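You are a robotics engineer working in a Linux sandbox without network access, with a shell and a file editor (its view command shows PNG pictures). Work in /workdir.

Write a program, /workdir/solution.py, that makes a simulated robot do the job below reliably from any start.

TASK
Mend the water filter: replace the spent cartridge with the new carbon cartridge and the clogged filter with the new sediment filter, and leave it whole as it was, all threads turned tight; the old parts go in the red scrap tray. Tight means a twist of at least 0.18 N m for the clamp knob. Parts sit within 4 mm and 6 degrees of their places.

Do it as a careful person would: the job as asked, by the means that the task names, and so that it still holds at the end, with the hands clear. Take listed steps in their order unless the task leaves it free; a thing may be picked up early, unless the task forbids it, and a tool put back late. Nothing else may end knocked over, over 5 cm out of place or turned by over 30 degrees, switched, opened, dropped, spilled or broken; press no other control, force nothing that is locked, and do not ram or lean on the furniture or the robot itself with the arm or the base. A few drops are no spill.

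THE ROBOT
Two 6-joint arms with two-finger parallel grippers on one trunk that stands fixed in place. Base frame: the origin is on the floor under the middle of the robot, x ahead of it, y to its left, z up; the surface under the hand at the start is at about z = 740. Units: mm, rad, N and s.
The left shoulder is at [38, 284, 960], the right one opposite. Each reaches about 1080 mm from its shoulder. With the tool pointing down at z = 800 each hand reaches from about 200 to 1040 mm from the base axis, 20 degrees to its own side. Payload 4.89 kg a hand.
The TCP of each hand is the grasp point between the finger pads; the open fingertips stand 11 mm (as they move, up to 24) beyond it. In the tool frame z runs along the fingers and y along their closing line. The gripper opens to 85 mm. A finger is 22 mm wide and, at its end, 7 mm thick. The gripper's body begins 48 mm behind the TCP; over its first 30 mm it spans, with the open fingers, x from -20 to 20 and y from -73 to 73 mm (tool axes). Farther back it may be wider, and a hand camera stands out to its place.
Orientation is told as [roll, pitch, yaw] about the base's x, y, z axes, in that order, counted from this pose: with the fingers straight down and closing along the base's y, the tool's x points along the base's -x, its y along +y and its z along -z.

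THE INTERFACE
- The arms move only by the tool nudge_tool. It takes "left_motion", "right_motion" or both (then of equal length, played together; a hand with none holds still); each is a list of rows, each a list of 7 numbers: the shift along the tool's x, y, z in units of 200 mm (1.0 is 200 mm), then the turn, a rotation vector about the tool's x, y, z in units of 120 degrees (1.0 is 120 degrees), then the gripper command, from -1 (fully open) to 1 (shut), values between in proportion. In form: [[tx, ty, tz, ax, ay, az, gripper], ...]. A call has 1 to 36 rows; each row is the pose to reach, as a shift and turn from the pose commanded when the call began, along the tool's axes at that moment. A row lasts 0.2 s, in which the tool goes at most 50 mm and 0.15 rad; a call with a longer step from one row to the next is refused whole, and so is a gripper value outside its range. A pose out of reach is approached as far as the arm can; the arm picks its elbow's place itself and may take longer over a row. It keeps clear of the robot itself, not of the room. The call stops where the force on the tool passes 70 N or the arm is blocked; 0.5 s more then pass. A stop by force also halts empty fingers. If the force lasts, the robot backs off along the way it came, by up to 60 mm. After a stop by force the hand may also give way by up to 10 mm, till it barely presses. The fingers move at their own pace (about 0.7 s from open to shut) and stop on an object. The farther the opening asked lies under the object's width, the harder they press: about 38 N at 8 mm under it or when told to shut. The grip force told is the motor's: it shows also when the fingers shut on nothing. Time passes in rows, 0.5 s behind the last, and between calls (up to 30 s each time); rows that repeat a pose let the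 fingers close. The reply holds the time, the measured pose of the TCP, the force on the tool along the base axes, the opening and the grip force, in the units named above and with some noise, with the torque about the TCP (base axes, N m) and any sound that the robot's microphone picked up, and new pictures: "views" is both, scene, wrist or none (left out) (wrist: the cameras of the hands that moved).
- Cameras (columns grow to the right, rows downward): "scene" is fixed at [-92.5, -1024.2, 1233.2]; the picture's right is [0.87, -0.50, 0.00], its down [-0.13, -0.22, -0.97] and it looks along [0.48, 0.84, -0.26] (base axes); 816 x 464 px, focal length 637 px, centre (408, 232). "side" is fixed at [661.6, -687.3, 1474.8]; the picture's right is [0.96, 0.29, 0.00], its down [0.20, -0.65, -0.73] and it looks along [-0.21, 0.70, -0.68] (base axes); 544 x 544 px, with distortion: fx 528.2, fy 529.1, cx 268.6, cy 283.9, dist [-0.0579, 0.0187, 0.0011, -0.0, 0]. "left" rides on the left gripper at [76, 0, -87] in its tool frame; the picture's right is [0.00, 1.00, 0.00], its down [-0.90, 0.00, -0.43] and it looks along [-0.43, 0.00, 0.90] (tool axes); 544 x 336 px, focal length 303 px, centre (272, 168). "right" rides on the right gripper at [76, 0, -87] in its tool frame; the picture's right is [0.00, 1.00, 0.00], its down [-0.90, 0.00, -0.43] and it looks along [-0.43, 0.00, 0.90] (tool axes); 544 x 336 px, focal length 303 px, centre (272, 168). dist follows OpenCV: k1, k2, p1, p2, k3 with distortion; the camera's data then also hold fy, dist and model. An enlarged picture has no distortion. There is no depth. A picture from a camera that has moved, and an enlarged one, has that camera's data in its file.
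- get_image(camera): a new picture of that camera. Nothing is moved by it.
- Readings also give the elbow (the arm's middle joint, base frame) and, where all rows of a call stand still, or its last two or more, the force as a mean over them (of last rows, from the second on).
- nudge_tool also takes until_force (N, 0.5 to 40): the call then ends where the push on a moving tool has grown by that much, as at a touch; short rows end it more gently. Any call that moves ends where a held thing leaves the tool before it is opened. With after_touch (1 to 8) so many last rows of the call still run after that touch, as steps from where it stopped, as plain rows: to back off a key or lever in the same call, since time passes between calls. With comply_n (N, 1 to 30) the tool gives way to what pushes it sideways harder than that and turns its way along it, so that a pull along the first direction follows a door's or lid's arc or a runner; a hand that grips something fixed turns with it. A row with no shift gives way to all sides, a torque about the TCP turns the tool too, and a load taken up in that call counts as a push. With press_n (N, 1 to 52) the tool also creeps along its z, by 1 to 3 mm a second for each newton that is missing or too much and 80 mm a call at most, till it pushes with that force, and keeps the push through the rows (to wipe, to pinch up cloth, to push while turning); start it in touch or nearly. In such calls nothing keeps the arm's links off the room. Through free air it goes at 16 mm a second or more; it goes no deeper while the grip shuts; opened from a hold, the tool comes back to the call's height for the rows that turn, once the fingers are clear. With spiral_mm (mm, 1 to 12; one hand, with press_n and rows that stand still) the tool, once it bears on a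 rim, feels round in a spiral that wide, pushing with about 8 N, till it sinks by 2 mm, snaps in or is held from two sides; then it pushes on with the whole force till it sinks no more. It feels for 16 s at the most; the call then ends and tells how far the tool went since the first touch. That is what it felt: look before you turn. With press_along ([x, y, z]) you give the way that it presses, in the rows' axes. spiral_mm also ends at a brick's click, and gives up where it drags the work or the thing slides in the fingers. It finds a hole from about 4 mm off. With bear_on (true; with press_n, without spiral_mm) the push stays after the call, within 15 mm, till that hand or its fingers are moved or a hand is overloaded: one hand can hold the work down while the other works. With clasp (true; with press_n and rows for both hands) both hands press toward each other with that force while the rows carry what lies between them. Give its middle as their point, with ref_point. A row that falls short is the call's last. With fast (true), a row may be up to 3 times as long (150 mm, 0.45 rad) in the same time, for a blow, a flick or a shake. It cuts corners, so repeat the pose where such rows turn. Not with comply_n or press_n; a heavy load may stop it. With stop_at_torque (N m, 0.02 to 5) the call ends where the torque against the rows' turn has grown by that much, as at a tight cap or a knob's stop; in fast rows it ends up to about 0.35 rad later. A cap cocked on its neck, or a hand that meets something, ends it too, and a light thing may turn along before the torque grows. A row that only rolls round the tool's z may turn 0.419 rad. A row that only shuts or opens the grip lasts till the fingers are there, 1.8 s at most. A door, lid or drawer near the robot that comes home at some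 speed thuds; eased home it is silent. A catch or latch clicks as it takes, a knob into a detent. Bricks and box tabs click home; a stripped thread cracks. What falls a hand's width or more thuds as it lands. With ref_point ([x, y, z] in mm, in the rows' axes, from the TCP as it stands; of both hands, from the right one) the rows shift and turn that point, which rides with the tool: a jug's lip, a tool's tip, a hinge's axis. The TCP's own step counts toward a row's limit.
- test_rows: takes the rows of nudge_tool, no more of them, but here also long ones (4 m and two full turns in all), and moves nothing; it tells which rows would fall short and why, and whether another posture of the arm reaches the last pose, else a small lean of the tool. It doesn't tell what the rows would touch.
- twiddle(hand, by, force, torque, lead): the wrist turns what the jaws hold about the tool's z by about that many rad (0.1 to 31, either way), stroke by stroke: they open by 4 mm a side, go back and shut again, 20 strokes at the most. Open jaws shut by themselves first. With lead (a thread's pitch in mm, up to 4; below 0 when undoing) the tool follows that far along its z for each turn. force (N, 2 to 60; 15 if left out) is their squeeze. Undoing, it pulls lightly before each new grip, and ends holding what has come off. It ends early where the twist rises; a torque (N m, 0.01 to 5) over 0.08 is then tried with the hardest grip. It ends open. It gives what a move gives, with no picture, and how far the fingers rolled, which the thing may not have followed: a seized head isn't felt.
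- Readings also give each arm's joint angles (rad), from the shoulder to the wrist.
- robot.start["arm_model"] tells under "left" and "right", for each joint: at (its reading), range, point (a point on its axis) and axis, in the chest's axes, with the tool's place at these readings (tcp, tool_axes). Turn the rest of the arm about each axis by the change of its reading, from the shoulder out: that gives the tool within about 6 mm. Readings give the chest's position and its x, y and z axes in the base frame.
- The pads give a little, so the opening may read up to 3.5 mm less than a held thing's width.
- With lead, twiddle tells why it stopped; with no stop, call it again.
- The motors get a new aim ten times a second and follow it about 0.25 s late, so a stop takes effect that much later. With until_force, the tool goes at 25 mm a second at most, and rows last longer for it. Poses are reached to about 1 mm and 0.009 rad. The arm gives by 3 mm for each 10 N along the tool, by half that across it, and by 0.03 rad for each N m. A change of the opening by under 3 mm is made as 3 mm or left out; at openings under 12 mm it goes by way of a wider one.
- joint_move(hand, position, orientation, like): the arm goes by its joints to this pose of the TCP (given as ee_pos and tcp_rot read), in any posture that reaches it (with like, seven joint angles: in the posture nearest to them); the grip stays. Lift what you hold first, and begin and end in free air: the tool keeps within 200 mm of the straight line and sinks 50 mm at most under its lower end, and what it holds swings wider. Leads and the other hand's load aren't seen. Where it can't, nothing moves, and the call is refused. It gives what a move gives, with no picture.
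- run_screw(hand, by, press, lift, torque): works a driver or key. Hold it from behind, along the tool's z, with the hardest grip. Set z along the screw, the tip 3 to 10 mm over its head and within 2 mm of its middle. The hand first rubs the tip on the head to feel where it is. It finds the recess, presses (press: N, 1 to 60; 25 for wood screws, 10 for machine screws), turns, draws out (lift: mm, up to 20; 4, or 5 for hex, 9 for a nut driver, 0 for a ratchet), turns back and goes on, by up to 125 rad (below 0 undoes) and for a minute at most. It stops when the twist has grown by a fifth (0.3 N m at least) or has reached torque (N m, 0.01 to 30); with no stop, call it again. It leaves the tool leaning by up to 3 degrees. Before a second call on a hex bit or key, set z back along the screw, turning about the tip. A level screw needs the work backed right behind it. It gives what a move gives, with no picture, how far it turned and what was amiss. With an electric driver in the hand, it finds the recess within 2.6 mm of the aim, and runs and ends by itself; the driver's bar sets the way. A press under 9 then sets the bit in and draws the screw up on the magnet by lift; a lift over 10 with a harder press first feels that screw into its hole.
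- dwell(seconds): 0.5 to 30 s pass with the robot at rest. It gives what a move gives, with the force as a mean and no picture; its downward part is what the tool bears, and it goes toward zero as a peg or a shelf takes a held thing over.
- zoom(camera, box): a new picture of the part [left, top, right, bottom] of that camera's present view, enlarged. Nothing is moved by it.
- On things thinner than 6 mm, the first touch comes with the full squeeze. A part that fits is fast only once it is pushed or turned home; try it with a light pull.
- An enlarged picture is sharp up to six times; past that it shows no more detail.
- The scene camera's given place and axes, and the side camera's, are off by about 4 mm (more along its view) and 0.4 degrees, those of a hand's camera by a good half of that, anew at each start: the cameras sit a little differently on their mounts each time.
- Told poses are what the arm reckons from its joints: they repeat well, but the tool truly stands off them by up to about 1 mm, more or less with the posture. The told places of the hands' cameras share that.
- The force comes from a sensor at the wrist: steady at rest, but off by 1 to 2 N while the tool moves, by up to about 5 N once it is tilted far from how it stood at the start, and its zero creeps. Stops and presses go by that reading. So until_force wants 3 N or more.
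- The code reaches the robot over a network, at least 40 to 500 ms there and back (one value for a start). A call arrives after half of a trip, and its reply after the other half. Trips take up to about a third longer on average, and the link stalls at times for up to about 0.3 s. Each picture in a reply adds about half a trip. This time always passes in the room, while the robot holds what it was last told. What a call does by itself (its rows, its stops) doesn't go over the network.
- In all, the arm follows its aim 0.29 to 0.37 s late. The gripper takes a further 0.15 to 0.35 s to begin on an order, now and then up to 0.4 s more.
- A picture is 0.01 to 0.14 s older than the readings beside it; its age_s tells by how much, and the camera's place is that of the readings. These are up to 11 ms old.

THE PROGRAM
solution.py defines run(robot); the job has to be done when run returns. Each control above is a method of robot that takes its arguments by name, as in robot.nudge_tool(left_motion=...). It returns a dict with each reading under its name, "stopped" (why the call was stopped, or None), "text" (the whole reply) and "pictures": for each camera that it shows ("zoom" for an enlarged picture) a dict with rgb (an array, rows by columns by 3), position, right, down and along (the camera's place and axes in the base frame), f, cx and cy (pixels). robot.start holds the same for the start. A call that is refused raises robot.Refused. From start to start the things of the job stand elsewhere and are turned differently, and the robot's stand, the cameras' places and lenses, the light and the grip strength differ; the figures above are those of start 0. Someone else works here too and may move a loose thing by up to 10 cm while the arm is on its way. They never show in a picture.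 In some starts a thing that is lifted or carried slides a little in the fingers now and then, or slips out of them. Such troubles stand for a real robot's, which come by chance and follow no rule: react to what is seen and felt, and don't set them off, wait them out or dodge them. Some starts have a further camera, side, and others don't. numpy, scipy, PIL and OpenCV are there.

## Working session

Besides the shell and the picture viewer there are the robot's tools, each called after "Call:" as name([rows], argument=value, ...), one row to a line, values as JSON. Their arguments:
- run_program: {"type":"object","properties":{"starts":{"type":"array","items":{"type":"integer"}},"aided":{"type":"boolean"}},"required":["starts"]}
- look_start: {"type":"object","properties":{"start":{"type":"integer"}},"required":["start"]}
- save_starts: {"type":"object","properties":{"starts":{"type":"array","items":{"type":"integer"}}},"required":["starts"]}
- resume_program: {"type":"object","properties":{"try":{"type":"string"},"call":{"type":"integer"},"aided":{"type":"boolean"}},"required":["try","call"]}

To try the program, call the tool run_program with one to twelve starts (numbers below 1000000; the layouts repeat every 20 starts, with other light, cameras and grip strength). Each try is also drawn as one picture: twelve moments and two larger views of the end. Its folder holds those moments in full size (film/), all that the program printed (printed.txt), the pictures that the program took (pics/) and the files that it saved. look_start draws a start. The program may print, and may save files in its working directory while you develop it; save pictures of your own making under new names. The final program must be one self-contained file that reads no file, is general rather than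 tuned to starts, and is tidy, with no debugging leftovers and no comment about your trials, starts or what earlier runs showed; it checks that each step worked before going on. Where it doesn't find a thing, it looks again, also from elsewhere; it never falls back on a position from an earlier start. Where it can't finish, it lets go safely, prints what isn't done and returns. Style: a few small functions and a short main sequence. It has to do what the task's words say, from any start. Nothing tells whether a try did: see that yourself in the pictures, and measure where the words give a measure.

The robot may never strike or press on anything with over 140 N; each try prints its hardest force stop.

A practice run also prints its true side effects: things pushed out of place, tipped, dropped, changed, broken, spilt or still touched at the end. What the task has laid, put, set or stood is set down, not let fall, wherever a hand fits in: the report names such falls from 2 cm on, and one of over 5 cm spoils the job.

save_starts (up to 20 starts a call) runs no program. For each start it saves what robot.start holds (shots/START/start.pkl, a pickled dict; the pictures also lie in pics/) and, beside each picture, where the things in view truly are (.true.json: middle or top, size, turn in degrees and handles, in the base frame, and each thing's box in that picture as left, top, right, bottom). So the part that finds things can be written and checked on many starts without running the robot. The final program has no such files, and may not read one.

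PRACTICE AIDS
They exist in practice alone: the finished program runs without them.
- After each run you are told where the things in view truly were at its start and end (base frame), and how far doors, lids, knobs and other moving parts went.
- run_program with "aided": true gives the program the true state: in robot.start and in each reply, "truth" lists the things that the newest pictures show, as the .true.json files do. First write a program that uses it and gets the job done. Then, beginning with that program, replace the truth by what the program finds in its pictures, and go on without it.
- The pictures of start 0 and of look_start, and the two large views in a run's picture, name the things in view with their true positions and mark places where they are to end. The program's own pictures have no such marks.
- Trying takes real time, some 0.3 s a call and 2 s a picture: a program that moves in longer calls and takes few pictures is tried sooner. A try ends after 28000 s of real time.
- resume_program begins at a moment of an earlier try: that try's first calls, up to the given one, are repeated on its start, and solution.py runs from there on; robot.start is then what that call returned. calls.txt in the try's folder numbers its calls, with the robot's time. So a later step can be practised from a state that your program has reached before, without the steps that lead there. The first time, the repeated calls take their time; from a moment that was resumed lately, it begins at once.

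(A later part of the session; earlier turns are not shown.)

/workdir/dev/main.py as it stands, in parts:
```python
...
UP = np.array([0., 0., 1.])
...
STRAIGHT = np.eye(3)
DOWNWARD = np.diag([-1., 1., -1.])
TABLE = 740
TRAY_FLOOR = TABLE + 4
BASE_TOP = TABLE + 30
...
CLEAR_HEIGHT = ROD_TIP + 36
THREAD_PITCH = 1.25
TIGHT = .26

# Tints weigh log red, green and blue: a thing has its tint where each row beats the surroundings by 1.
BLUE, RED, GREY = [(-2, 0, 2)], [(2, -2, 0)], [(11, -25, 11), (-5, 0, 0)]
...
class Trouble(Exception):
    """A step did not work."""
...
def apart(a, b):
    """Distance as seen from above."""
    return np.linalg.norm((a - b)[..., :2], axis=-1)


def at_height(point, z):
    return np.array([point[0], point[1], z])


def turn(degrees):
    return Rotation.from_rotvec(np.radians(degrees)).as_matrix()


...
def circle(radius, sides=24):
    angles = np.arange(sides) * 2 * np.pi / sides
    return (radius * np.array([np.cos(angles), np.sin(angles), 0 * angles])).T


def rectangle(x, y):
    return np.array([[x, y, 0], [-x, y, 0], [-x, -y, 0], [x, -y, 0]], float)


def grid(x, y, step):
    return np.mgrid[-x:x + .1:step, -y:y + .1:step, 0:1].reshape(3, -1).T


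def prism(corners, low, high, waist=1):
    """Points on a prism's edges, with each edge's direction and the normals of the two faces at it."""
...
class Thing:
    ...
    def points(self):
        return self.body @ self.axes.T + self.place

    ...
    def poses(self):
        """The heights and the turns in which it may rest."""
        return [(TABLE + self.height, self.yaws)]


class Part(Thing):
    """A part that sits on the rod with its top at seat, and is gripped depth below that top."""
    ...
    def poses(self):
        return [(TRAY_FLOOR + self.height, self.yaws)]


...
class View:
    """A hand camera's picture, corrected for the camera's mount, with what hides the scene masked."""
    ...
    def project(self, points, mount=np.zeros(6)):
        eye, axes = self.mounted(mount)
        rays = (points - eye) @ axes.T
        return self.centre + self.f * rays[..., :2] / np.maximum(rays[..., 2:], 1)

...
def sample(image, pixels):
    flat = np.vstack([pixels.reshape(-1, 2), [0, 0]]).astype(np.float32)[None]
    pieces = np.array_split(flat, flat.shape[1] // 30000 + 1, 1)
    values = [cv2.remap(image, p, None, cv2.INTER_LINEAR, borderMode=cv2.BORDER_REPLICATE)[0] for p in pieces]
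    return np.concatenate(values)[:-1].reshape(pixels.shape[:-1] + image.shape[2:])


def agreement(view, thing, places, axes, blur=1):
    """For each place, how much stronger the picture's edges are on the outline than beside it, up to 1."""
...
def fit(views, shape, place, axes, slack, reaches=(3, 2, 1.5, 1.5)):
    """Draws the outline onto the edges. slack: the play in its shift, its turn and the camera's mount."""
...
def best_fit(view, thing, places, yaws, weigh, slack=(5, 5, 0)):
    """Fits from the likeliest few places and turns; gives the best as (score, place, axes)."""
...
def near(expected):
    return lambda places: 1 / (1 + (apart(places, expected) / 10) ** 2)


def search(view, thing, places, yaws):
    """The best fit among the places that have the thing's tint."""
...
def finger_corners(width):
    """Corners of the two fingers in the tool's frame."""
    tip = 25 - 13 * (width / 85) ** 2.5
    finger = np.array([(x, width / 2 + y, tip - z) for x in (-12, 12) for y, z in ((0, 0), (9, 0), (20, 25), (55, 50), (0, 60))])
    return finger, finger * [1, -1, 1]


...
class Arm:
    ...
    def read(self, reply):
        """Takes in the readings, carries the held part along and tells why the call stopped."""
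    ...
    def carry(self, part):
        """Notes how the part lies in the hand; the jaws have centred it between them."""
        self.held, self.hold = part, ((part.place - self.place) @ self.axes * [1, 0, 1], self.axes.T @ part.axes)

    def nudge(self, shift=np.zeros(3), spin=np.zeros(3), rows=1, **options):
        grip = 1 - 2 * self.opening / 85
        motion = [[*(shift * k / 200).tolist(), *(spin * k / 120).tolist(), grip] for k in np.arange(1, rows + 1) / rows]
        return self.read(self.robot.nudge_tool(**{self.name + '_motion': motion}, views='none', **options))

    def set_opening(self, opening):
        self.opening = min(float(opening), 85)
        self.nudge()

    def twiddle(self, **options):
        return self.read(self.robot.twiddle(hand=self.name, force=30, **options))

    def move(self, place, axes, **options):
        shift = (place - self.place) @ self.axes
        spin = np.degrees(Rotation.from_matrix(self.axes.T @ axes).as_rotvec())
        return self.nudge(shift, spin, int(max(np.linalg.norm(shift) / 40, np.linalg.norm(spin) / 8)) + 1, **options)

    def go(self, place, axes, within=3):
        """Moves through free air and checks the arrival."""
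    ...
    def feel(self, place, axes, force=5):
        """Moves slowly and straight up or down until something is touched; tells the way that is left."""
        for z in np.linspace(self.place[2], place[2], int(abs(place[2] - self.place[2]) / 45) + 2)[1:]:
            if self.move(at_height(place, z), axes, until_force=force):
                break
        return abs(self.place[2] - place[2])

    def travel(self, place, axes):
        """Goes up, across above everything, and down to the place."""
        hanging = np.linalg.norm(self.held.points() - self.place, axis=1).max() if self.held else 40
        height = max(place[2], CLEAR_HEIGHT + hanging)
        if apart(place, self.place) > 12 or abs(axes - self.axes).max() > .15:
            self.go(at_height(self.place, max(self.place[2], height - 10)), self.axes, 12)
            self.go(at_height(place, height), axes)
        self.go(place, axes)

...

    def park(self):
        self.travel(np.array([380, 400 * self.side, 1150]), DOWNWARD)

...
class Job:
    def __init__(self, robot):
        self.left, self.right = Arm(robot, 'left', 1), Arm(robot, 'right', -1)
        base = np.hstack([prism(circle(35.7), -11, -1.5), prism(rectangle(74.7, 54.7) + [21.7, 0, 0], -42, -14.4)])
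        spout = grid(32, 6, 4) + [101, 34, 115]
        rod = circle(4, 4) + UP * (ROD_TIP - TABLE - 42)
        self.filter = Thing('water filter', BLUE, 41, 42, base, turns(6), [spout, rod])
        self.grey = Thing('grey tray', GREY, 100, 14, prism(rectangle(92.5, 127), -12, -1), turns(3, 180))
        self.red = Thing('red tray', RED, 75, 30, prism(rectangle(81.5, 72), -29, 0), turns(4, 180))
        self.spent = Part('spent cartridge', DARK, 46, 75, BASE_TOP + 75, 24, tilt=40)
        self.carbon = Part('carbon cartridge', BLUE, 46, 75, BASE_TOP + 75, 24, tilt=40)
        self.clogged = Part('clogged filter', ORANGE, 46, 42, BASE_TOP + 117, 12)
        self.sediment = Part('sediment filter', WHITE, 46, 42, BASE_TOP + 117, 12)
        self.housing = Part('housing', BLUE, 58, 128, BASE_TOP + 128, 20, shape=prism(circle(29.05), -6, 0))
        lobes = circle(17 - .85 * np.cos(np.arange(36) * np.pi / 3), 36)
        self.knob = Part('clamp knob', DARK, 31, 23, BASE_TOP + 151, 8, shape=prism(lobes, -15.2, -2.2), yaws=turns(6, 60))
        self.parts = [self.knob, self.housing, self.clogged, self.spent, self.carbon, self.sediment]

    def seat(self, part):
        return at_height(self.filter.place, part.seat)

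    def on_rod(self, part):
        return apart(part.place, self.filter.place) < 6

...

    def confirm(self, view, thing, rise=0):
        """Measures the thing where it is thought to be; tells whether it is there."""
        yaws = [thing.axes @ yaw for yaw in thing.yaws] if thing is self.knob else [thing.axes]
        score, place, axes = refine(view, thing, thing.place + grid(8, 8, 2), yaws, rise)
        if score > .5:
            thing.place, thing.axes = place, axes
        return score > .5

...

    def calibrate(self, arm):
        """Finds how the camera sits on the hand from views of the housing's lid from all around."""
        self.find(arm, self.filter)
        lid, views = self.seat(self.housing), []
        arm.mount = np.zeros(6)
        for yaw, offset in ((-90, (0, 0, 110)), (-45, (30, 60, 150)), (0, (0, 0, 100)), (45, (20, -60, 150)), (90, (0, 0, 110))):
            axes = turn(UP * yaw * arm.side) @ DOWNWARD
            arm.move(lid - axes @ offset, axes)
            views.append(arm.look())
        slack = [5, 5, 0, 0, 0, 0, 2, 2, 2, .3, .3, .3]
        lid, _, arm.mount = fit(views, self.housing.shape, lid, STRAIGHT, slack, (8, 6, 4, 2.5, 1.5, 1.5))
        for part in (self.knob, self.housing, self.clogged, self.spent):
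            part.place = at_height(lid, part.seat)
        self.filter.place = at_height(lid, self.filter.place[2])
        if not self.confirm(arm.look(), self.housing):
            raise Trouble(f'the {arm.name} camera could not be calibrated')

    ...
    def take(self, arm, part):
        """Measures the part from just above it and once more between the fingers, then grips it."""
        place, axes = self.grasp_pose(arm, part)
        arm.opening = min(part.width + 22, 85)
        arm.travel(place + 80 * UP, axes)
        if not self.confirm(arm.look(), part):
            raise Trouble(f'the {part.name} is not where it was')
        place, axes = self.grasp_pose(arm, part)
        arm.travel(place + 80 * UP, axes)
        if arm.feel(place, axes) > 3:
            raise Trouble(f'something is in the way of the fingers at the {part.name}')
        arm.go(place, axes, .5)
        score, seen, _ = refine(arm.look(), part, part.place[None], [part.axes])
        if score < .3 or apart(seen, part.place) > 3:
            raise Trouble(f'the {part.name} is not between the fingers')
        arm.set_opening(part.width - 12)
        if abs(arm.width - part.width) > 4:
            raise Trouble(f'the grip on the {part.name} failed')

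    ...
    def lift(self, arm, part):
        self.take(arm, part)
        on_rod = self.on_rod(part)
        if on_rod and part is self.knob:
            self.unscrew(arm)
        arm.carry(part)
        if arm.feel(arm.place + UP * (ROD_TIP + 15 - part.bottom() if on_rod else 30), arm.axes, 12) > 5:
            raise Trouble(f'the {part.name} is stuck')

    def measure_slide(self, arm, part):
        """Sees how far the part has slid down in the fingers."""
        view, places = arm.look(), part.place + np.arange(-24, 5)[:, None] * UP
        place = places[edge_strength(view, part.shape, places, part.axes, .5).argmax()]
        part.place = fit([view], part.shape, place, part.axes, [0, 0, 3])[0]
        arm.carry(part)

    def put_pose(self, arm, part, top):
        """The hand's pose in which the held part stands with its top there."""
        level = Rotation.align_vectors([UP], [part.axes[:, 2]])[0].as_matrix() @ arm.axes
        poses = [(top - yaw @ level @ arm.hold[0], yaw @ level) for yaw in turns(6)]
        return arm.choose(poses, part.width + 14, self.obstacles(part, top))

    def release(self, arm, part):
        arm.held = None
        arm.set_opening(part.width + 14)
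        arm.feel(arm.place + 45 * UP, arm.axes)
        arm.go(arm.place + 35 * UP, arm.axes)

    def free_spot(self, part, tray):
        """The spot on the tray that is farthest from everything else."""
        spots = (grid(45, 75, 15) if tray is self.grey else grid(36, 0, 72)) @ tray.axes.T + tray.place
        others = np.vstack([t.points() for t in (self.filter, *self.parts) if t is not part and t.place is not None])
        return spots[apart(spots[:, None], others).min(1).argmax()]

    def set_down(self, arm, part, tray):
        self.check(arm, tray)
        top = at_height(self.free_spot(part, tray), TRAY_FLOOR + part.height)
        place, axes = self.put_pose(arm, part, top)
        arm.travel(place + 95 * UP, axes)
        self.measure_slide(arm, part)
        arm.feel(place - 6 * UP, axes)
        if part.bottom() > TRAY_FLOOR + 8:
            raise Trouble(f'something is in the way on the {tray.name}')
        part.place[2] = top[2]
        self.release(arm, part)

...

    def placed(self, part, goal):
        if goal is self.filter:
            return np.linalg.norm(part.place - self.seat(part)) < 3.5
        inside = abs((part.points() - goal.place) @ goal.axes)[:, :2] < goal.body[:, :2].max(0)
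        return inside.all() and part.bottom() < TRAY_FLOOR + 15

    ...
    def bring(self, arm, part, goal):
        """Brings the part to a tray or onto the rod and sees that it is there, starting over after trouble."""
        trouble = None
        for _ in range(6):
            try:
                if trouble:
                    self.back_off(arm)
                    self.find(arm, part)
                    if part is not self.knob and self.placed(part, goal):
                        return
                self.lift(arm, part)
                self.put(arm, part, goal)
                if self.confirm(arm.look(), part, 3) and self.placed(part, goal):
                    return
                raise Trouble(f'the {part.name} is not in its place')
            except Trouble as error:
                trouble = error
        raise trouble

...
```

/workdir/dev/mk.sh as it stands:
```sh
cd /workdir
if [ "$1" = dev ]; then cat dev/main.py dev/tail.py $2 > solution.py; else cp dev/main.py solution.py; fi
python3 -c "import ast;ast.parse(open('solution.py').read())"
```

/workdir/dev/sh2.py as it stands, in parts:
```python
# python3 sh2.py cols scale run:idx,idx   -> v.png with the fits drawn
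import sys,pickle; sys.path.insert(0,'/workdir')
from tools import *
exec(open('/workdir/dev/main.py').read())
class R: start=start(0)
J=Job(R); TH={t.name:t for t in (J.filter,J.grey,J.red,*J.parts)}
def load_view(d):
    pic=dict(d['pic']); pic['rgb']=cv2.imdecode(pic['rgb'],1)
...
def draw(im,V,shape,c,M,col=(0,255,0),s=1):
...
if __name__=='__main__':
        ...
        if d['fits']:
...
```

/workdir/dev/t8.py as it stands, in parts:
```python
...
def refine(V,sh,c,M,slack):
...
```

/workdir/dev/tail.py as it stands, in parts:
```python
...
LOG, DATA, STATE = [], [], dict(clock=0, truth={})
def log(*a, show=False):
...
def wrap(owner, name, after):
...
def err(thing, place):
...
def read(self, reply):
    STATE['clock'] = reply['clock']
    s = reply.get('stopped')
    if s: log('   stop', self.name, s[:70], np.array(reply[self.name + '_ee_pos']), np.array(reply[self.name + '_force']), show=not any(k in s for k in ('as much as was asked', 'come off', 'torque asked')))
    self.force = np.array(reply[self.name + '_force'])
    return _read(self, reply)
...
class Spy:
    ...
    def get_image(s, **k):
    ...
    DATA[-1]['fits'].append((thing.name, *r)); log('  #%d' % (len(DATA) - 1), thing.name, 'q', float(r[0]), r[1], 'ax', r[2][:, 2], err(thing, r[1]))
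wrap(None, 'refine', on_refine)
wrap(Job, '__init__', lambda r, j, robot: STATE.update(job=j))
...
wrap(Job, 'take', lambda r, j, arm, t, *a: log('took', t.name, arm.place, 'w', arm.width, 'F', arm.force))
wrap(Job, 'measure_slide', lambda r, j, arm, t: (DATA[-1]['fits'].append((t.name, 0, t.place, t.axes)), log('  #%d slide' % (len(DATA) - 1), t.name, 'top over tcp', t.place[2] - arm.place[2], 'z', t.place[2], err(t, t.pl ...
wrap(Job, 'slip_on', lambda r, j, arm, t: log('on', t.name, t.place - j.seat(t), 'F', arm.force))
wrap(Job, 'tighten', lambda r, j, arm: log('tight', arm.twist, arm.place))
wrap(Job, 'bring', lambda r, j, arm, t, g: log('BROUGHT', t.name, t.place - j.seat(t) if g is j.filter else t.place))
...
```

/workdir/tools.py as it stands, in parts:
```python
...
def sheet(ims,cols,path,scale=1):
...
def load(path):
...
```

```bash
cd /workdir; python3 - <<'E'
s=open('dev/main.py').read()
def rep(a,b,new):
    global s
    i=s.index(a); j=s.index(b,i); s=s[:i]+new+s[j:]
rep("    def travel(self, place, axes):","    def park(self):",'''    def clear_height(self):
        """The height at which the hand and its load pass over everything."""
        return CLEAR_HEIGHT + (np.linalg.norm(self.held.points() - self.place, axis=1).max() if self.held else 40)

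    def rise(self):
        self.go(at_height(self.place, max(self.place[2], self.clear_height() - 10)), self.axes, 12)

    def travel(self, place, axes):
        """Goes up, across above everything, and down to the place."""
        if apart(place, self.place) > 12 or abs(axes - self.axes).max() > .15:
            self.rise()
            self.go(at_height(place, max(place[2], self.clear_height())), axes)
        self.go(place, axes)

    def look(self, ignore=()):
        hidden = [corners @ self.axes.T + self.place for corners in finger_corners(self.width)]
        hidden += [thing.points() for thing in ignore if thing]
        return View(self.robot.get_image(camera=self.name)['pictures'][self.name], self.mount, hidden)

    def look_down_on(self, point, height, ignore=()):
        """Takes a picture from above the point, or from as near to there as the arm gets."""
        self.rise()
        ahead = 50 if self.held else (point[2] - height) / 7
        self.move(at_height(point, max(height, self.clear_height())) + [ahead, 0, 0], DOWNWARD)
        return self.look([self.held, *ignore])

''')
rep("    def confirm(self","    def calibrate(",'''    def confirm(self, view, thing):
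        """Measures the thing where it is thought to be; tells whether it is there."""
        yaws = [thing.axes @ yaw for yaw in (thing.yaws if thing is self.knob else [STRAIGHT])]
        score, place, axes = best_fit(view, thing, thing.place + grid(6, 6, 1.5), yaws, near(thing.place))
        if score > SEEN:
            thing.place, thing.axes = place, axes
        return score > SEEN

    def best_pose(self, view, thing, area):
        guesses = [search(view, thing, area + UP * height, yaws) for height, yaws in thing.poses()]
        if thing in self.parts:
            heights = self.seat(thing) + np.outer([0, 8, 16], UP)
            guesses.append(best_fit(view, thing, heights, thing.yaws, near(self.filter.place)))
        return max(guesses, key=lambda guess: guess[0])

    def find(self, arm, thing):
        """Looks where the thing was last, then over the table; a second, closer look has to agree."""
        lookouts = [np.array([x, y * arm.side, TABLE]) for x in (560, 680, 420) for y in (180, 20, 340)]
        if thing.place is not None:
            lookouts.insert(0, thing.place)
        for lookout in lookouts:
            view = arm.look_down_on(lookout, TABLE + 380)
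            score, place, _ = self.best_pose(view, thing, grid(300, 400, 4) + [560, 160 * arm.side, 0])
            if score > SEEN:
                view = self.look_at(arm, thing, place)
                score, again, axes = self.best_pose(view, thing, at_height(place, 0) + grid(30, 30, 2))
                if score > 1.3 * SEEN and apart(again, place) < 20:
                    thing.place, thing.axes = again, axes
                    return
        raise Trouble(f'the {thing.name} was not found')

    def look_at(self, arm, thing, place):
        """A near view of the thing, past the hand's load and past what is on the rod."""
        if thing in self.parts:
            return arm.look_down_on(place, TABLE + 250)
        if thing is self.filter:
            return arm.look_down_on(place, TABLE + 330, [part for part in self.parts if self.on_rod(part)])
        return arm.look_down_on(place - [90, 130 * arm.side, 0] if arm.held else place, TABLE + 330)

    def check(self, arm, thing):
        if not self.confirm(self.look_at(arm, thing, thing.place), thing):
            self.find(arm, thing)

''')
s=s.replace("        return apart(part.place, self.filter.place) < 6","        return part.place is not None and apart(part.place, self.filter.place) < 6")
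s=s.replace("TIGHT = .26\n","TIGHT = .26\nSEEN = .25\n")
rep("        score, seen, _ = refine(arm.look()","        arm.set_opening(part.width - 12)",'''        if not self.on_rod(part):
            score, seen, _ = best_fit(arm.look(), part, part.place + grid(2, 2, 2), [part.axes], near(part.place))
            if score < .4 * SEEN:
                raise Trouble(f'the {part.name} is not between the fingers')
            part.place = seen if score > SEEN else part.place
''')
rep("        view, places = arm.look(), part.place + np.arange(-24, 5)","        arm.carry(part)",'''        places = part.place + np.outer(np.arange(-45, 8), UP)
        score, place, _ = best_fit(arm.look(), part, places, [part.axes], near(part.place), (.5, .5, 3))
        if score > SEEN:
            part.place = at_height(part.place, place[2])
''')
rep("    def set_down(","    def placed(",'''    def lower(self, arm, part, place, axes, top):
        """Lowers the part till it touches; tells whether its top has come down to that height."""
        arm.feel(place - 6 * UP, axes)
        if part.place[2] > top + 2.5:
            self.measure_slide(arm, part)
        return part.place[2] < top + 2.5

    def set_down(self, arm, part, tray):
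        with suppress(Trouble):
            self.check(arm, tray)
        top = at_height(self.free_spot(part, tray), TRAY_FLOOR + part.height)
        place, axes = self.put_pose(arm, part, top)
        arm.travel(place + 95 * UP, axes)
        self.measure_slide(arm, part)
        if not self.lower(arm, part, place, axes, top[2] + 4):
            raise Trouble(f'something is in the way on the {tray.name}')
        part.place[2] = top[2]
        self.release(arm, part)

    def slip_on(self, arm, part):
        """Lowers the part over the rod; where it catches, it tries again a little to each side."""
        self.check(arm, self.filter)
        top = self.seat(part) + UP * (8 if part is self.knob else 0)
        place, axes = self.put_pose(arm, part, top)
        arm.travel(place + UP * (CLEAR_HEIGHT + 10 - top[2] + part.height), axes)
        self.measure_slide(arm, part)
        for offset in (0, *circle(1.2, 6), *circle(2.4, 10), *circle(3.6, 12)):
            arm.go(at_height(place + offset, arm.place[2] + 4), axes, .4)
            if self.lower(arm, part, place + offset, axes, top[2]):
                part.place[2] = top[2]
                return
        raise Trouble(f'the {part.name} does not go on the rod')

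    def tighten(self, arm):
        """Takes the knob by its full height, turns it down and proves the twist with a short turn."""
        knob, arm.held = self.knob, None
        arm.set_opening(knob.width + 10)
        arm.feel(at_height(self.filter.place, knob.place[2] + 4), arm.axes)
        for _ in range(4):
            if 'torque asked' in arm.twiddle(by=18, lead=THREAD_PITCH, torque=TIGHT):
                break
        idle = arm.twist
        arm.set_opening(knob.width - 12)
        for _ in range(6):
            if arm.twist - idle < TIGHT:
                arm.nudge(spin=UP)
        if arm.twist - idle < .85 * TIGHT:
            raise Trouble('the clamp knob is not tight')
        knob.place, knob.axes = self.seat(knob), arm.axes @ DOWNWARD

''')
s=s.replace("self.confirm(arm.look(), part, 3)","self.confirm(arm.look(), part)")
open('dev/main.py','w').write(s)
t=open('dev/tail.py').read()
t=t.replace("wrap(None, 'refine', on_refine)","wrap(None, 'best_fit', on_refine)")
t=t.replace("(DATA[-1]['fits'].append((t.name, 0, t.place, t.axes)), log('  #%d slide' % (len(DATA) - 1), t.name, 'top over tcp', t.place[2] - arm.place[2], 'z', t.place[2], err(t, t.place)))","log('  #%d slide' % (len(DATA) - 1), t.name, 'top over tcp', t.place[2] - arm.place[2], 'z', t.place[2], err(t, t.place))")
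t=t.replace("    self.force = np.array(reply[self.name + '_force'])","    self.force = np.array(reply[self.name + '_force']); self.twists = getattr(self, 'twists', [])[-8:] + [reply[self.name + '_moment'][2]]")
t=t.replace("log('tight', arm.twist, arm.place)","log('tight', arm.twists, arm.place)")
open('dev/tail.py','w').write(t)
E
cd dev; cat > t14.py <<'E'
# replay logged looks with the present vision code: python3 t14.py pattern
import sys; pat=sys.argv[1]; sys.argv=['x']
exec(open('sh2.py').read().split("if __name__")[0])
import glob
from collections import defaultdict
NM={'housing':'clear housing','red tray':'red scrap tray'}
rng=np.random.default_rng(0); res=defaultdict(list); bad=[]
def true(th,T):
    t=T.get(NM.get(th.name,th.name))
    if not t or t['tilt']>3: return None,None
    c=np.array(t['centre'],float); M=turn(UP*t['yaw'])
    if th is J.filter: return at_height(c+M@[-32.5,0,0],782),M
    return c+UP*th.height/2,M
for f in sorted(glob.glob(f'../runs/{pat}/data.pkl')):
    for i,d in enumerate(pickle.load(open(f,'rb'))[:75]):
        T={t['name']:t for t in d['truth'] or []}
        if not d['fits']: continue
        n,q,c,M=d['fits'][0]; th=TH[n]; c0,M0=true(th,T)
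        if c0 is None or not d['mount'].any(): continue
        if th is J.knob: M0=M0@turn(UP*30)
        pic=dict(d['pic']); pic['rgb']=cv2.imdecode(pic['rgb'],1); hid=[k@d['R'].T+d['p'] for k in finger_corners(d['w'])]
        held=d['w']<59 and any(true(p,T)[0] is not None and np.linalg.norm(true(p,T)[0]-d['p'])<35 and abs(p.width-d['w'])<3 for p in J.parts)
        if th not in J.parts:
            for p in J.parts:
                a,_=true(p,T)
                if a is not None and (np.linalg.norm(a-d['p'])<35 or th is J.filter and apart(a,c0)<6): hid.append(p.body+a)
        V=View(pic,d['mount'],hid); id=f.split('start')[1][:2]+':%d'%i
        if len(d['fits'])==2 and th in J.parts:
            q,p,_=search(V,th,grid(300,400,4)+[560,160*np.sign(c0[1]),c0[2]],th.yaws); res[n[:7]+' search'].append((q,0,apart(p,c0)))
        elif th in J.parts and held:
            e=c0+UP*rng.uniform(0,40); q,p,_=best_fit(V,th,e+np.outer(np.arange(-45,8),UP),[M],near(e),(.5,.5,3)); res[n[:7]+' slide'].append((q,0,abs(p[2]-c0[2])))
        else:
            kind=n[:7]+(' grasp' if np.linalg.norm(d['p']-c0)<40 else ' held' if held else ' hover')+(' rod' if c0[2]-th.height>760 else '')
            if 'grasp rod' in kind: continue
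            def best(e): return best_fit(V,th,e+grid(6,6,1.5),[M0@y for y in (th.yaws if th is J.knob else [STRAIGHT])],near(e))
            a=rng.uniform(0,6.3); w=np.array([np.cos(a),np.sin(a),0]); q,p,_=best(c0+w); res[kind].append((q,best(c0+rng.uniform(20,60)*w)[0],apart(p,c0)))
        r=list(res.values())
        if q<.33: bad.append('%s %s %.2f'%(id,n[:5],q))
for k,r in sorted(res.items()):
    r=np.array(r); print('%-18s %2d  q %.2f %.2f | false %.2f  err %.1f %.1f'%(k,len(r),r[:,0].min(),np.median(r[:,0]),r[:,1].max(),np.median(r[:,2]),r[:,2].max()))
print(bad)
E
time python3 t14.py '01[56]_*'
```

```text
carbon  grasp       8  q 0.49 0.78 | false 0.31  err 0.6 1.7
carbon  hover       8  q 0.66 0.74 | false 0.16  err 0.6 1.4
carbon  hover rod   8  q 0.68 0.74 | false 0.26  err 0.9 1.7
carbon  search     20  q 0.53 0.66 | false 0.00  err 0.6 1.6
carbon  slide      11  q 0.23 0.62 | false 0.00  err 0.5 27.7
clamp k grasp       6  q 0.55 0.58 | false 0.16  err 1.0 1.2
clamp k hover      19  q 0.29 0.42 | false 0.18  err 0.7 2.0
clamp k hover rod  14  q 0.45 0.61 | false 0.17  err 0.6 1.4
clamp k search      6  q 0.33 0.66 | false 0.00  err 1.9 132.1
clamp k slide      16  q 0.48 0.66 | false 0.00  err 0.6 1.2
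clogged hover       9  q 0.58 0.67 | false 0.13  err 0.5 1.6
clogged hover rod   9  q 0.63 0.74 | false 0.12  err 1.1 1.7
clogged slide       9  q 0.36 0.68 | false 0.00  err 0.7 2.1
grey tr held       87  q 0.12 0.31 | false 0.42  err 5.2 10.7
grey tr hover      22  q 0.27 0.48 | false 0.26  err 3.4 7.4
housing grasp       6  q 0.39 0.49 | false 0.08  err 0.9 1.2
housing hover      15  q 0.71 0.75 | false 0.09  err 0.7 1.3
housing hover rod  36  q 0.63 0.80 | false 0.11  err 0.6 1.7
housing slide      17  q 0.07 0.18 | false 0.00  err 1.1 23.2
red tra held        9  q 0.75 0.83 | false 0.27  err 1.1 1.8
red tra hover      35  q 0.41 0.58 | false 0.39  err 1.4 3.7
sedimen grasp       8  q 0.19 0.53 | false 0.10  err 0.8 3.1
sedimen hover      10  q 0.55 0.70 | false 0.12  err 1.0 1.3
sedimen hover rod   9  q 0.48 0.62 | false 0.12  err 0.8 1.6
sedimen search     25  q 0.58 0.74 | false 0.00  err 1.2 2.1
sedimen slide      20  q 0.16 0.43 | false 0.00  err 0.7 1.4
spent c hover       8  q 0.64 0.75 | false 0.12  err 1.6 2.7
spent c hover rod  11  q 0.52 0.63 | false 0.30  err 1.2 2.7
spent c search      4  q 0.35 0.56 | false 0.00  err 2.1 2.6
spent c slide      15  q 0.66 0.78 | false 0.00  err 0.7 1.7
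water f held       19  q 0.26 0.78 | false 0.28  err 0.8 1.6
water f hover       8  q 0.74 0.79 | false 0.09  err 1.0 1.8
['0/:28 clamp 0.29', '0/:31 grey  0.22', '0/:32 housi 0.23', '0/:57 housi 0.30', '21:28 clamp 0.33', '21:32 housi 0.21', '21:57 housi 0.22', '21:61 clamp 0.33', '21:64 water 0.26', '22:31 grey  0.29', '22:32 grey  0.28', '22:33 grey  0.24', '22:34 grey  0.32', '22:35 grey  0.22', '22:37 grey  0.21', '22:38 grey  0.27', '22:39 grey  0.25', '22:40 grey  0.20', '22:41 grey  0.26', '22:42 grey  0.25', '22:43 grey  0.27', '22:44 grey  0.25', '22:45 grey  0.21', '22:47 grey  0.16', '22:48 grey  0.30', '22:49 grey  0.21', '22:50 grey  0.18', '22:51 grey  0.24', '22:52 grey  0.25', '22:53 grey  0.16', '22:54 grey  0.32', '22:55 grey  0.24', '22:57 grey  0.23', '22:58 grey  0.25', '22:59 grey  0.13', '22:60 grey  0.24', '22:61 grey  0.21', '22:62 grey  0.19', '22:63 grey  0.28', '22:64 grey  0.25', '22:66 grey  0.27', '22:67 grey  0.23', '22:68 grey  0.24', '22:69 grey  0.12', '22:70 grey  0.24', '22:71 grey  0.26', '22:72 grey  0.29', '22:74 grey  0.26', '23:32 housi 0.18', '23:57 housi 0.14', '23:58 housi 0.13', '23:59 housi 0.08', '24:34 grey  0.31', '24:35 grey  0.31', '24:40 housi 0.07', '24:65 housi 0.11', '26:20 grey  0.28', '26:43 grey  0.31', '26:65 carbo 0.23', '26:67 carbo 0.31', '26:70 sedim 0.19', '34:31 grey  0.29', '34:32 grey  0.31', '34:38 housi 0.25', '34:63 housi 0.18', '34:67 water 0.28', '35:33 grey  0.30', '35:36 housi 0.27', '38:32 housi 0.08', '38:68 housi 0.09', '39:18 grey  0.27', '39:32 grey  0.29', '39:34 grey  0.32', '39:36 housi 0.26', '39:54 sedim 0.32', '39:63 sedim 0.26', '39:64 sedim 0.31', '39:65 sedim 0.31', '39:68 sedim 0.19', '39:71 sedim 0.29', '39:72 sedim 0.16']
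real	0m31.738s
user	0m38.843s
sys	0m1.151s
```

```bash
cd /workdir/dev; cat > t15.py <<'E'
import sys; sys.argv=['x','01[3456]_*']
exec(open('t14.py').read().split("for f in sorted")[0])
from scipy.optimize import minimize
S=defaultdict(list); ims=[]
for f in sorted(glob.glob(f'../runs/{pat}/data.pkl')):
    for i,d in enumerate(pickle.load(open(f,'rb'))[:75]):
        T={t['name']:t for t in d['truth'] or []}
        if not d['mount'].any(): continue
        for th in (J.grey,J.red):
            c0,M0=true(th,T)
            if c0 is not None and d['w']>80 and d['p'][2]>1050 and apart(c0,d['p'])<250:
                V,im=load_view(d)
                if sample(V.free,V.project(th.body@M0.T+c0)).mean()>.8: S[th.name].append((V,c0,M0))
        if d['fits'] and d['fits'][0][0]=='housing' and d['fits'][0][1]==0 and len(ims)<12 and i<70 and not ('23' in f and i>58):
            V,im=load_view(d); n,q,c,M=d['fits'][0]; im=(255*(im/255.)**.7*(.6+.4*V.free[...,None])).astype(np.uint8); im=cv2.resize(im,None,fx=1.5,fy=1.5); draw(im,V,J.housing.shape,c,M,s=1.5); ims.append(im[230:,200:620])
sheet(ims[::2],3,'../v.png')
for th,x0 in ((J.grey,[94,129,-12,-2]),(J.red,[83,73,-29,0])):
    s=S[th.name][::2]
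    def cost(x):
        th.shape=prism(rectangle(*x[:2]),*x[2:]); return -np.mean([agreement(V,th,c+grid(2,2,2),M).max() for V,c,M in s])
    r=minimize(cost,x0,method='Nelder-Mead',options=dict(xatol=.1,fatol=1e-3,initial_simplex=np.r_[[x0],x0+np.eye(4)*2.])); cost(r.x)
    R=[best_fit(V,th,c+[2,2,0]+grid(6,6,1.5),[M],near(c+[2,2,0])) for V,c,M in S[th.name]]
    print(th.name,len(s),r.x.round(1),round(r.fun,2),np.percentile([q[0] for q in R],[0,10,50]).round(2),np.percentile([apart(q[1],u[1]) for q,u in zip(R,S[th.name])],[50,90,100]).round(1))
E
time python3 t15.py
```

```text
grey tray 26 [ 91.1 130.4  -8.3  -5.2] -0.61 [0.34 0.41 0.51] [2.8 3.9 4.5]
red tray 13 [ 82.7  73.8 -27.2   0.5] -0.7 [0.47 0.53 0.6 ] [1.7 3.1 3.7]
real	0m3.819s
user	0m3.762s
sys	0m0.229s
```

View /workdir/v.png

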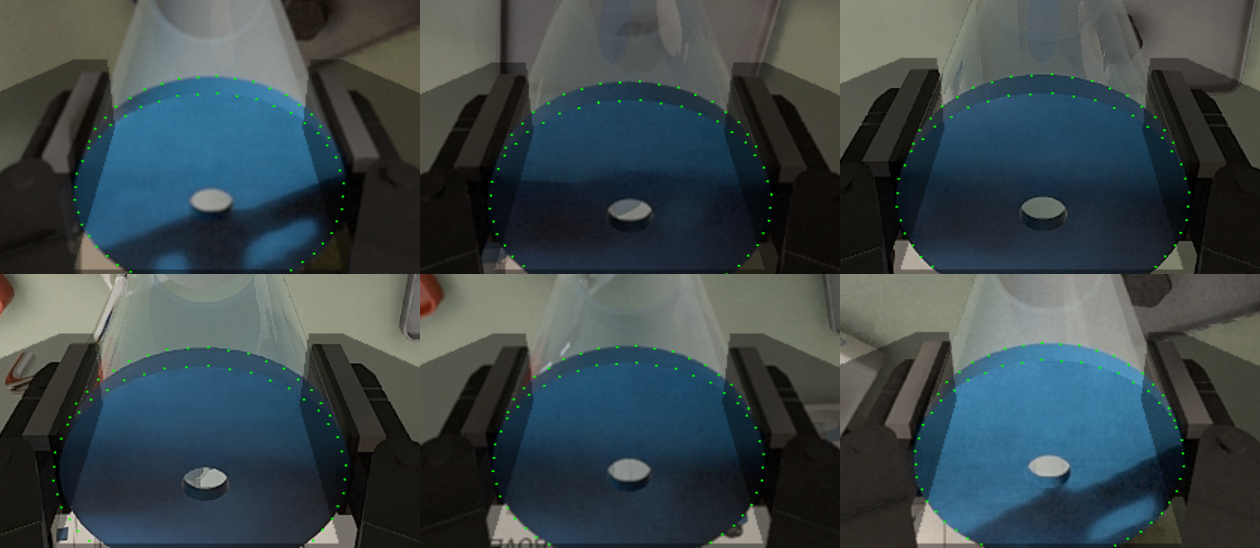

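```bash
cd /workdir; python3 - <<'E'
s=open('dev/main.py').read()
def rep(a,b,new):
    global s
    i=s.index(a); j=s.index(b,i); s=s[:i]+new+s[j:]
rep("    def look(self, ignore=()):","    def look_down_on",'''    def picture(self, hidden=()):
        return View(self.robot.get_image(camera=self.name)['pictures'][self.name], self.mount, hidden)

    def look(self, ignore=()):
        """A picture in which the fingers, the load and the things to ignore are masked."""
        fingers = [corners @ self.axes.T + self.place for corners in finger_corners(self.width)]
        return self.picture(fingers + [thing.points() for thing in (self.held, *ignore) if thing])

''')
s=s.replace("""        ahead = 50 if self.held else (point[2] - height) / 7
        self.move(at_height(point, max(height, self.clear_height())) + [ahead, 0, 0], DOWNWARD)
        return self.look([self.held, *ignore])""","""        self.move(at_height(point, max(height, self.clear_height())) + [(point[2] - height) / 7, 0, 0], DOWNWARD)
        return self.look(ignore)""")
rep("    def look_at(self","    def check(",'''    def look_at(self, arm, thing, place):
        """A near view of the thing, past the hand's load and past what is on the rod."""
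        if thing in self.parts:
            return arm.look_down_on(place, TABLE + 250)
        aside = np.array([0, 120 * arm.side * (1 if thing is self.filter else -1), 0]) if arm.held else 0
        return arm.look_down_on(place + aside, TABLE + 330, [part for part in self.parts if self.on_rod(part)])

''')
s=s.replace("best_fit(arm.look(), part, places, [part.axes], near(part.place), (.5, .5, 3))","best_fit(arm.picture(), part, places, [part.axes], near(part.place), (1, 1, 3))")
s=s.replace("prism(rectangle(92.5, 127), -12, -1)","prism(rectangle(92.5, 129), -8, -5)").replace("prism(rectangle(81.5, 72), -29, 0)","prism(rectangle(82.5, 73.5), -28, 0)")
open('dev/main.py','w').write(s)
t=open('dev/t14.py').read()
t=t.replace("q,p,_=best_fit(V,th,e+np.outer(np.arange(-45,8),UP),[M],near(e),(.5,.5,3))","q,p,_=best_fit(View(pic,d['mount'],[]),th,e+np.outer(np.arange(-45,8),UP),[M],near(e),(1,1,3))").replace("if q<.33","if q<.3 and 'grey' not in n")
open('dev/t14.py','w').write(t)
E
cd dev; python3 t14.py '01[56]_*' | grep -E "slide|grey|red|\["
```

```text
carbon  slide      11  q 0.49 0.61 | false 0.00  err 0.5 0.9
clamp k slide      16  q 0.31 0.41 | false 0.00  err 0.7 1.8
clogged slide       9  q 0.56 0.66 | false 0.00  err 0.6 1.5
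grey tr held       87  q -0.05 0.35 | false 0.46  err 4.0 9.7
grey tr hover      22  q 0.33 0.57 | false 0.34  err 2.9 6.8
housing slide      17  q 0.18 0.39 | false 0.00  err 1.2 5.7
red tra held        9  q 0.81 0.87 | false 0.31  err 1.4 2.1
red tra hover      35  q 0.47 0.63 | false 0.40  err 1.7 4.4
sedimen slide      20  q 0.40 0.47 | false 0.00  err 1.8 2.4
spent c slide      15  q 0.56 0.71 | false 0.00  err 0.7 1.5
['0/:28 clamp 0.29', '21:64 water 0.26', '23:59 housi 0.18', '24:40 housi 0.20', '24:65 housi 0.25', '26:70 sedim 0.19', '34:67 water 0.28', '38:32 housi 0.25', '38:68 housi 0.29']
```

```bash
cd /workdir/dev; cp main.py main_a.py; for v in "np.hstack([prism(circle(29.05), -6, 0), prism(circle(5, 8), 0, 0)])" "np.hstack([prism(circle(29.05), -6, 0), prism(circle(28, 12), -128, -128)])" "np.hstack([prism(circle(29.05), -6, 0), prism(circle(4.6, 8), 0, 0)])"; do python3 - "$v" <<'E'
import sys
s=open('main_a.py').read().replace("shape=prism(circle(29.05), -6, 0))","shape="+sys.argv[1]+")")
open('main.py','w').write(s)
E
sed 's/        if c0 is None or not/        if n!="housing" or c0 is None or not/' t14.py > t14h.py; python3 t14h.py '01[56]_*'; done; cp main_a.py main.py
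```

```text
housing grasp       6  q 0.41 0.46 | false 0.08  err 1.0 1.2
housing hover      15  q 0.69 0.75 | false 0.12  err 0.7 1.3
housing hover rod  36  q 0.38 0.59 | false 0.14  err 0.6 2.0
housing slide      17  q 0.26 0.41 | false 0.00  err 1.0 8.5
['23:59 housi 0.26', '38:32 housi 0.28', '38:68 housi 0.29']
housing grasp       6  q 0.29 0.32 | false 0.07  err 1.1 1.5
housing hover      15  q 0.46 0.49 | false 0.07  err 0.6 1.2
housing hover rod  36  q 0.46 0.64 | false 0.09  err 0.5 2.1
housing slide      17  q 0.14 0.26 | false 0.00  err 1.2 4.7
['21:32 housi 0.23', '21:57 housi 0.26', '23:32 housi 0.25', '23:55 housi 0.29', '23:57 housi 0.20', '23:58 housi 0.14', '23:59 housi 0.27', '24:40 housi 0.29', '24:65 housi 0.26', '34:63 housi 0.26', '38:32 housi 0.26', '38:66 housi 0.29', '38:68 housi 0.17', '39:36 housi 0.24']
housing grasp       6  q 0.42 0.49 | false 0.12  err 0.9 1.1
housing hover      15  q 0.72 0.77 | false 0.12  err 0.8 1.2
housing hover rod  36  q 0.40 0.59 | false 0.16  err 0.6 2.0
housing slide      17  q 0.11 0.43 | false 0.00  err 0.8 1.6
['23:59 housi 0.11', '38:32 housi 0.28']
```

```bash
cd /workdir; python3 - <<'E'
s=open('dev/main.py').read()
s=s.replace("""        self.housing = Part('housing', BLUE, 58, 128, BASE_TOP + 128, 20, shape=prism(circle(29.05), -6, 0))
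""","""        self.lid = prism(circle(29.05), -6, 0)
        self.housing = Part('housing', BLUE, 58, 128, BASE_TOP + 128, 20, shape=np.hstack([self.lid, prism(circle(4.6, 8), 0, 0)]))
""")
s=s.replace("fit(views, self.housing.shape, lid,","fit(views, self.lid, lid,")
s=s.replace("""        if score > SEEN:
            part.place = at_height(part.place, place[2])
""","""        if score > .6 * SEEN:
            part.place = at_height(part.place, place[2])
""")
s=s.replace("top + 2.5","top + 4").replace("top[2] + 4):","top[2] + 2):")
open('dev/main.py','w').write(s)
E
sh dev/mk.sh dev
```

```text
(no output)
```

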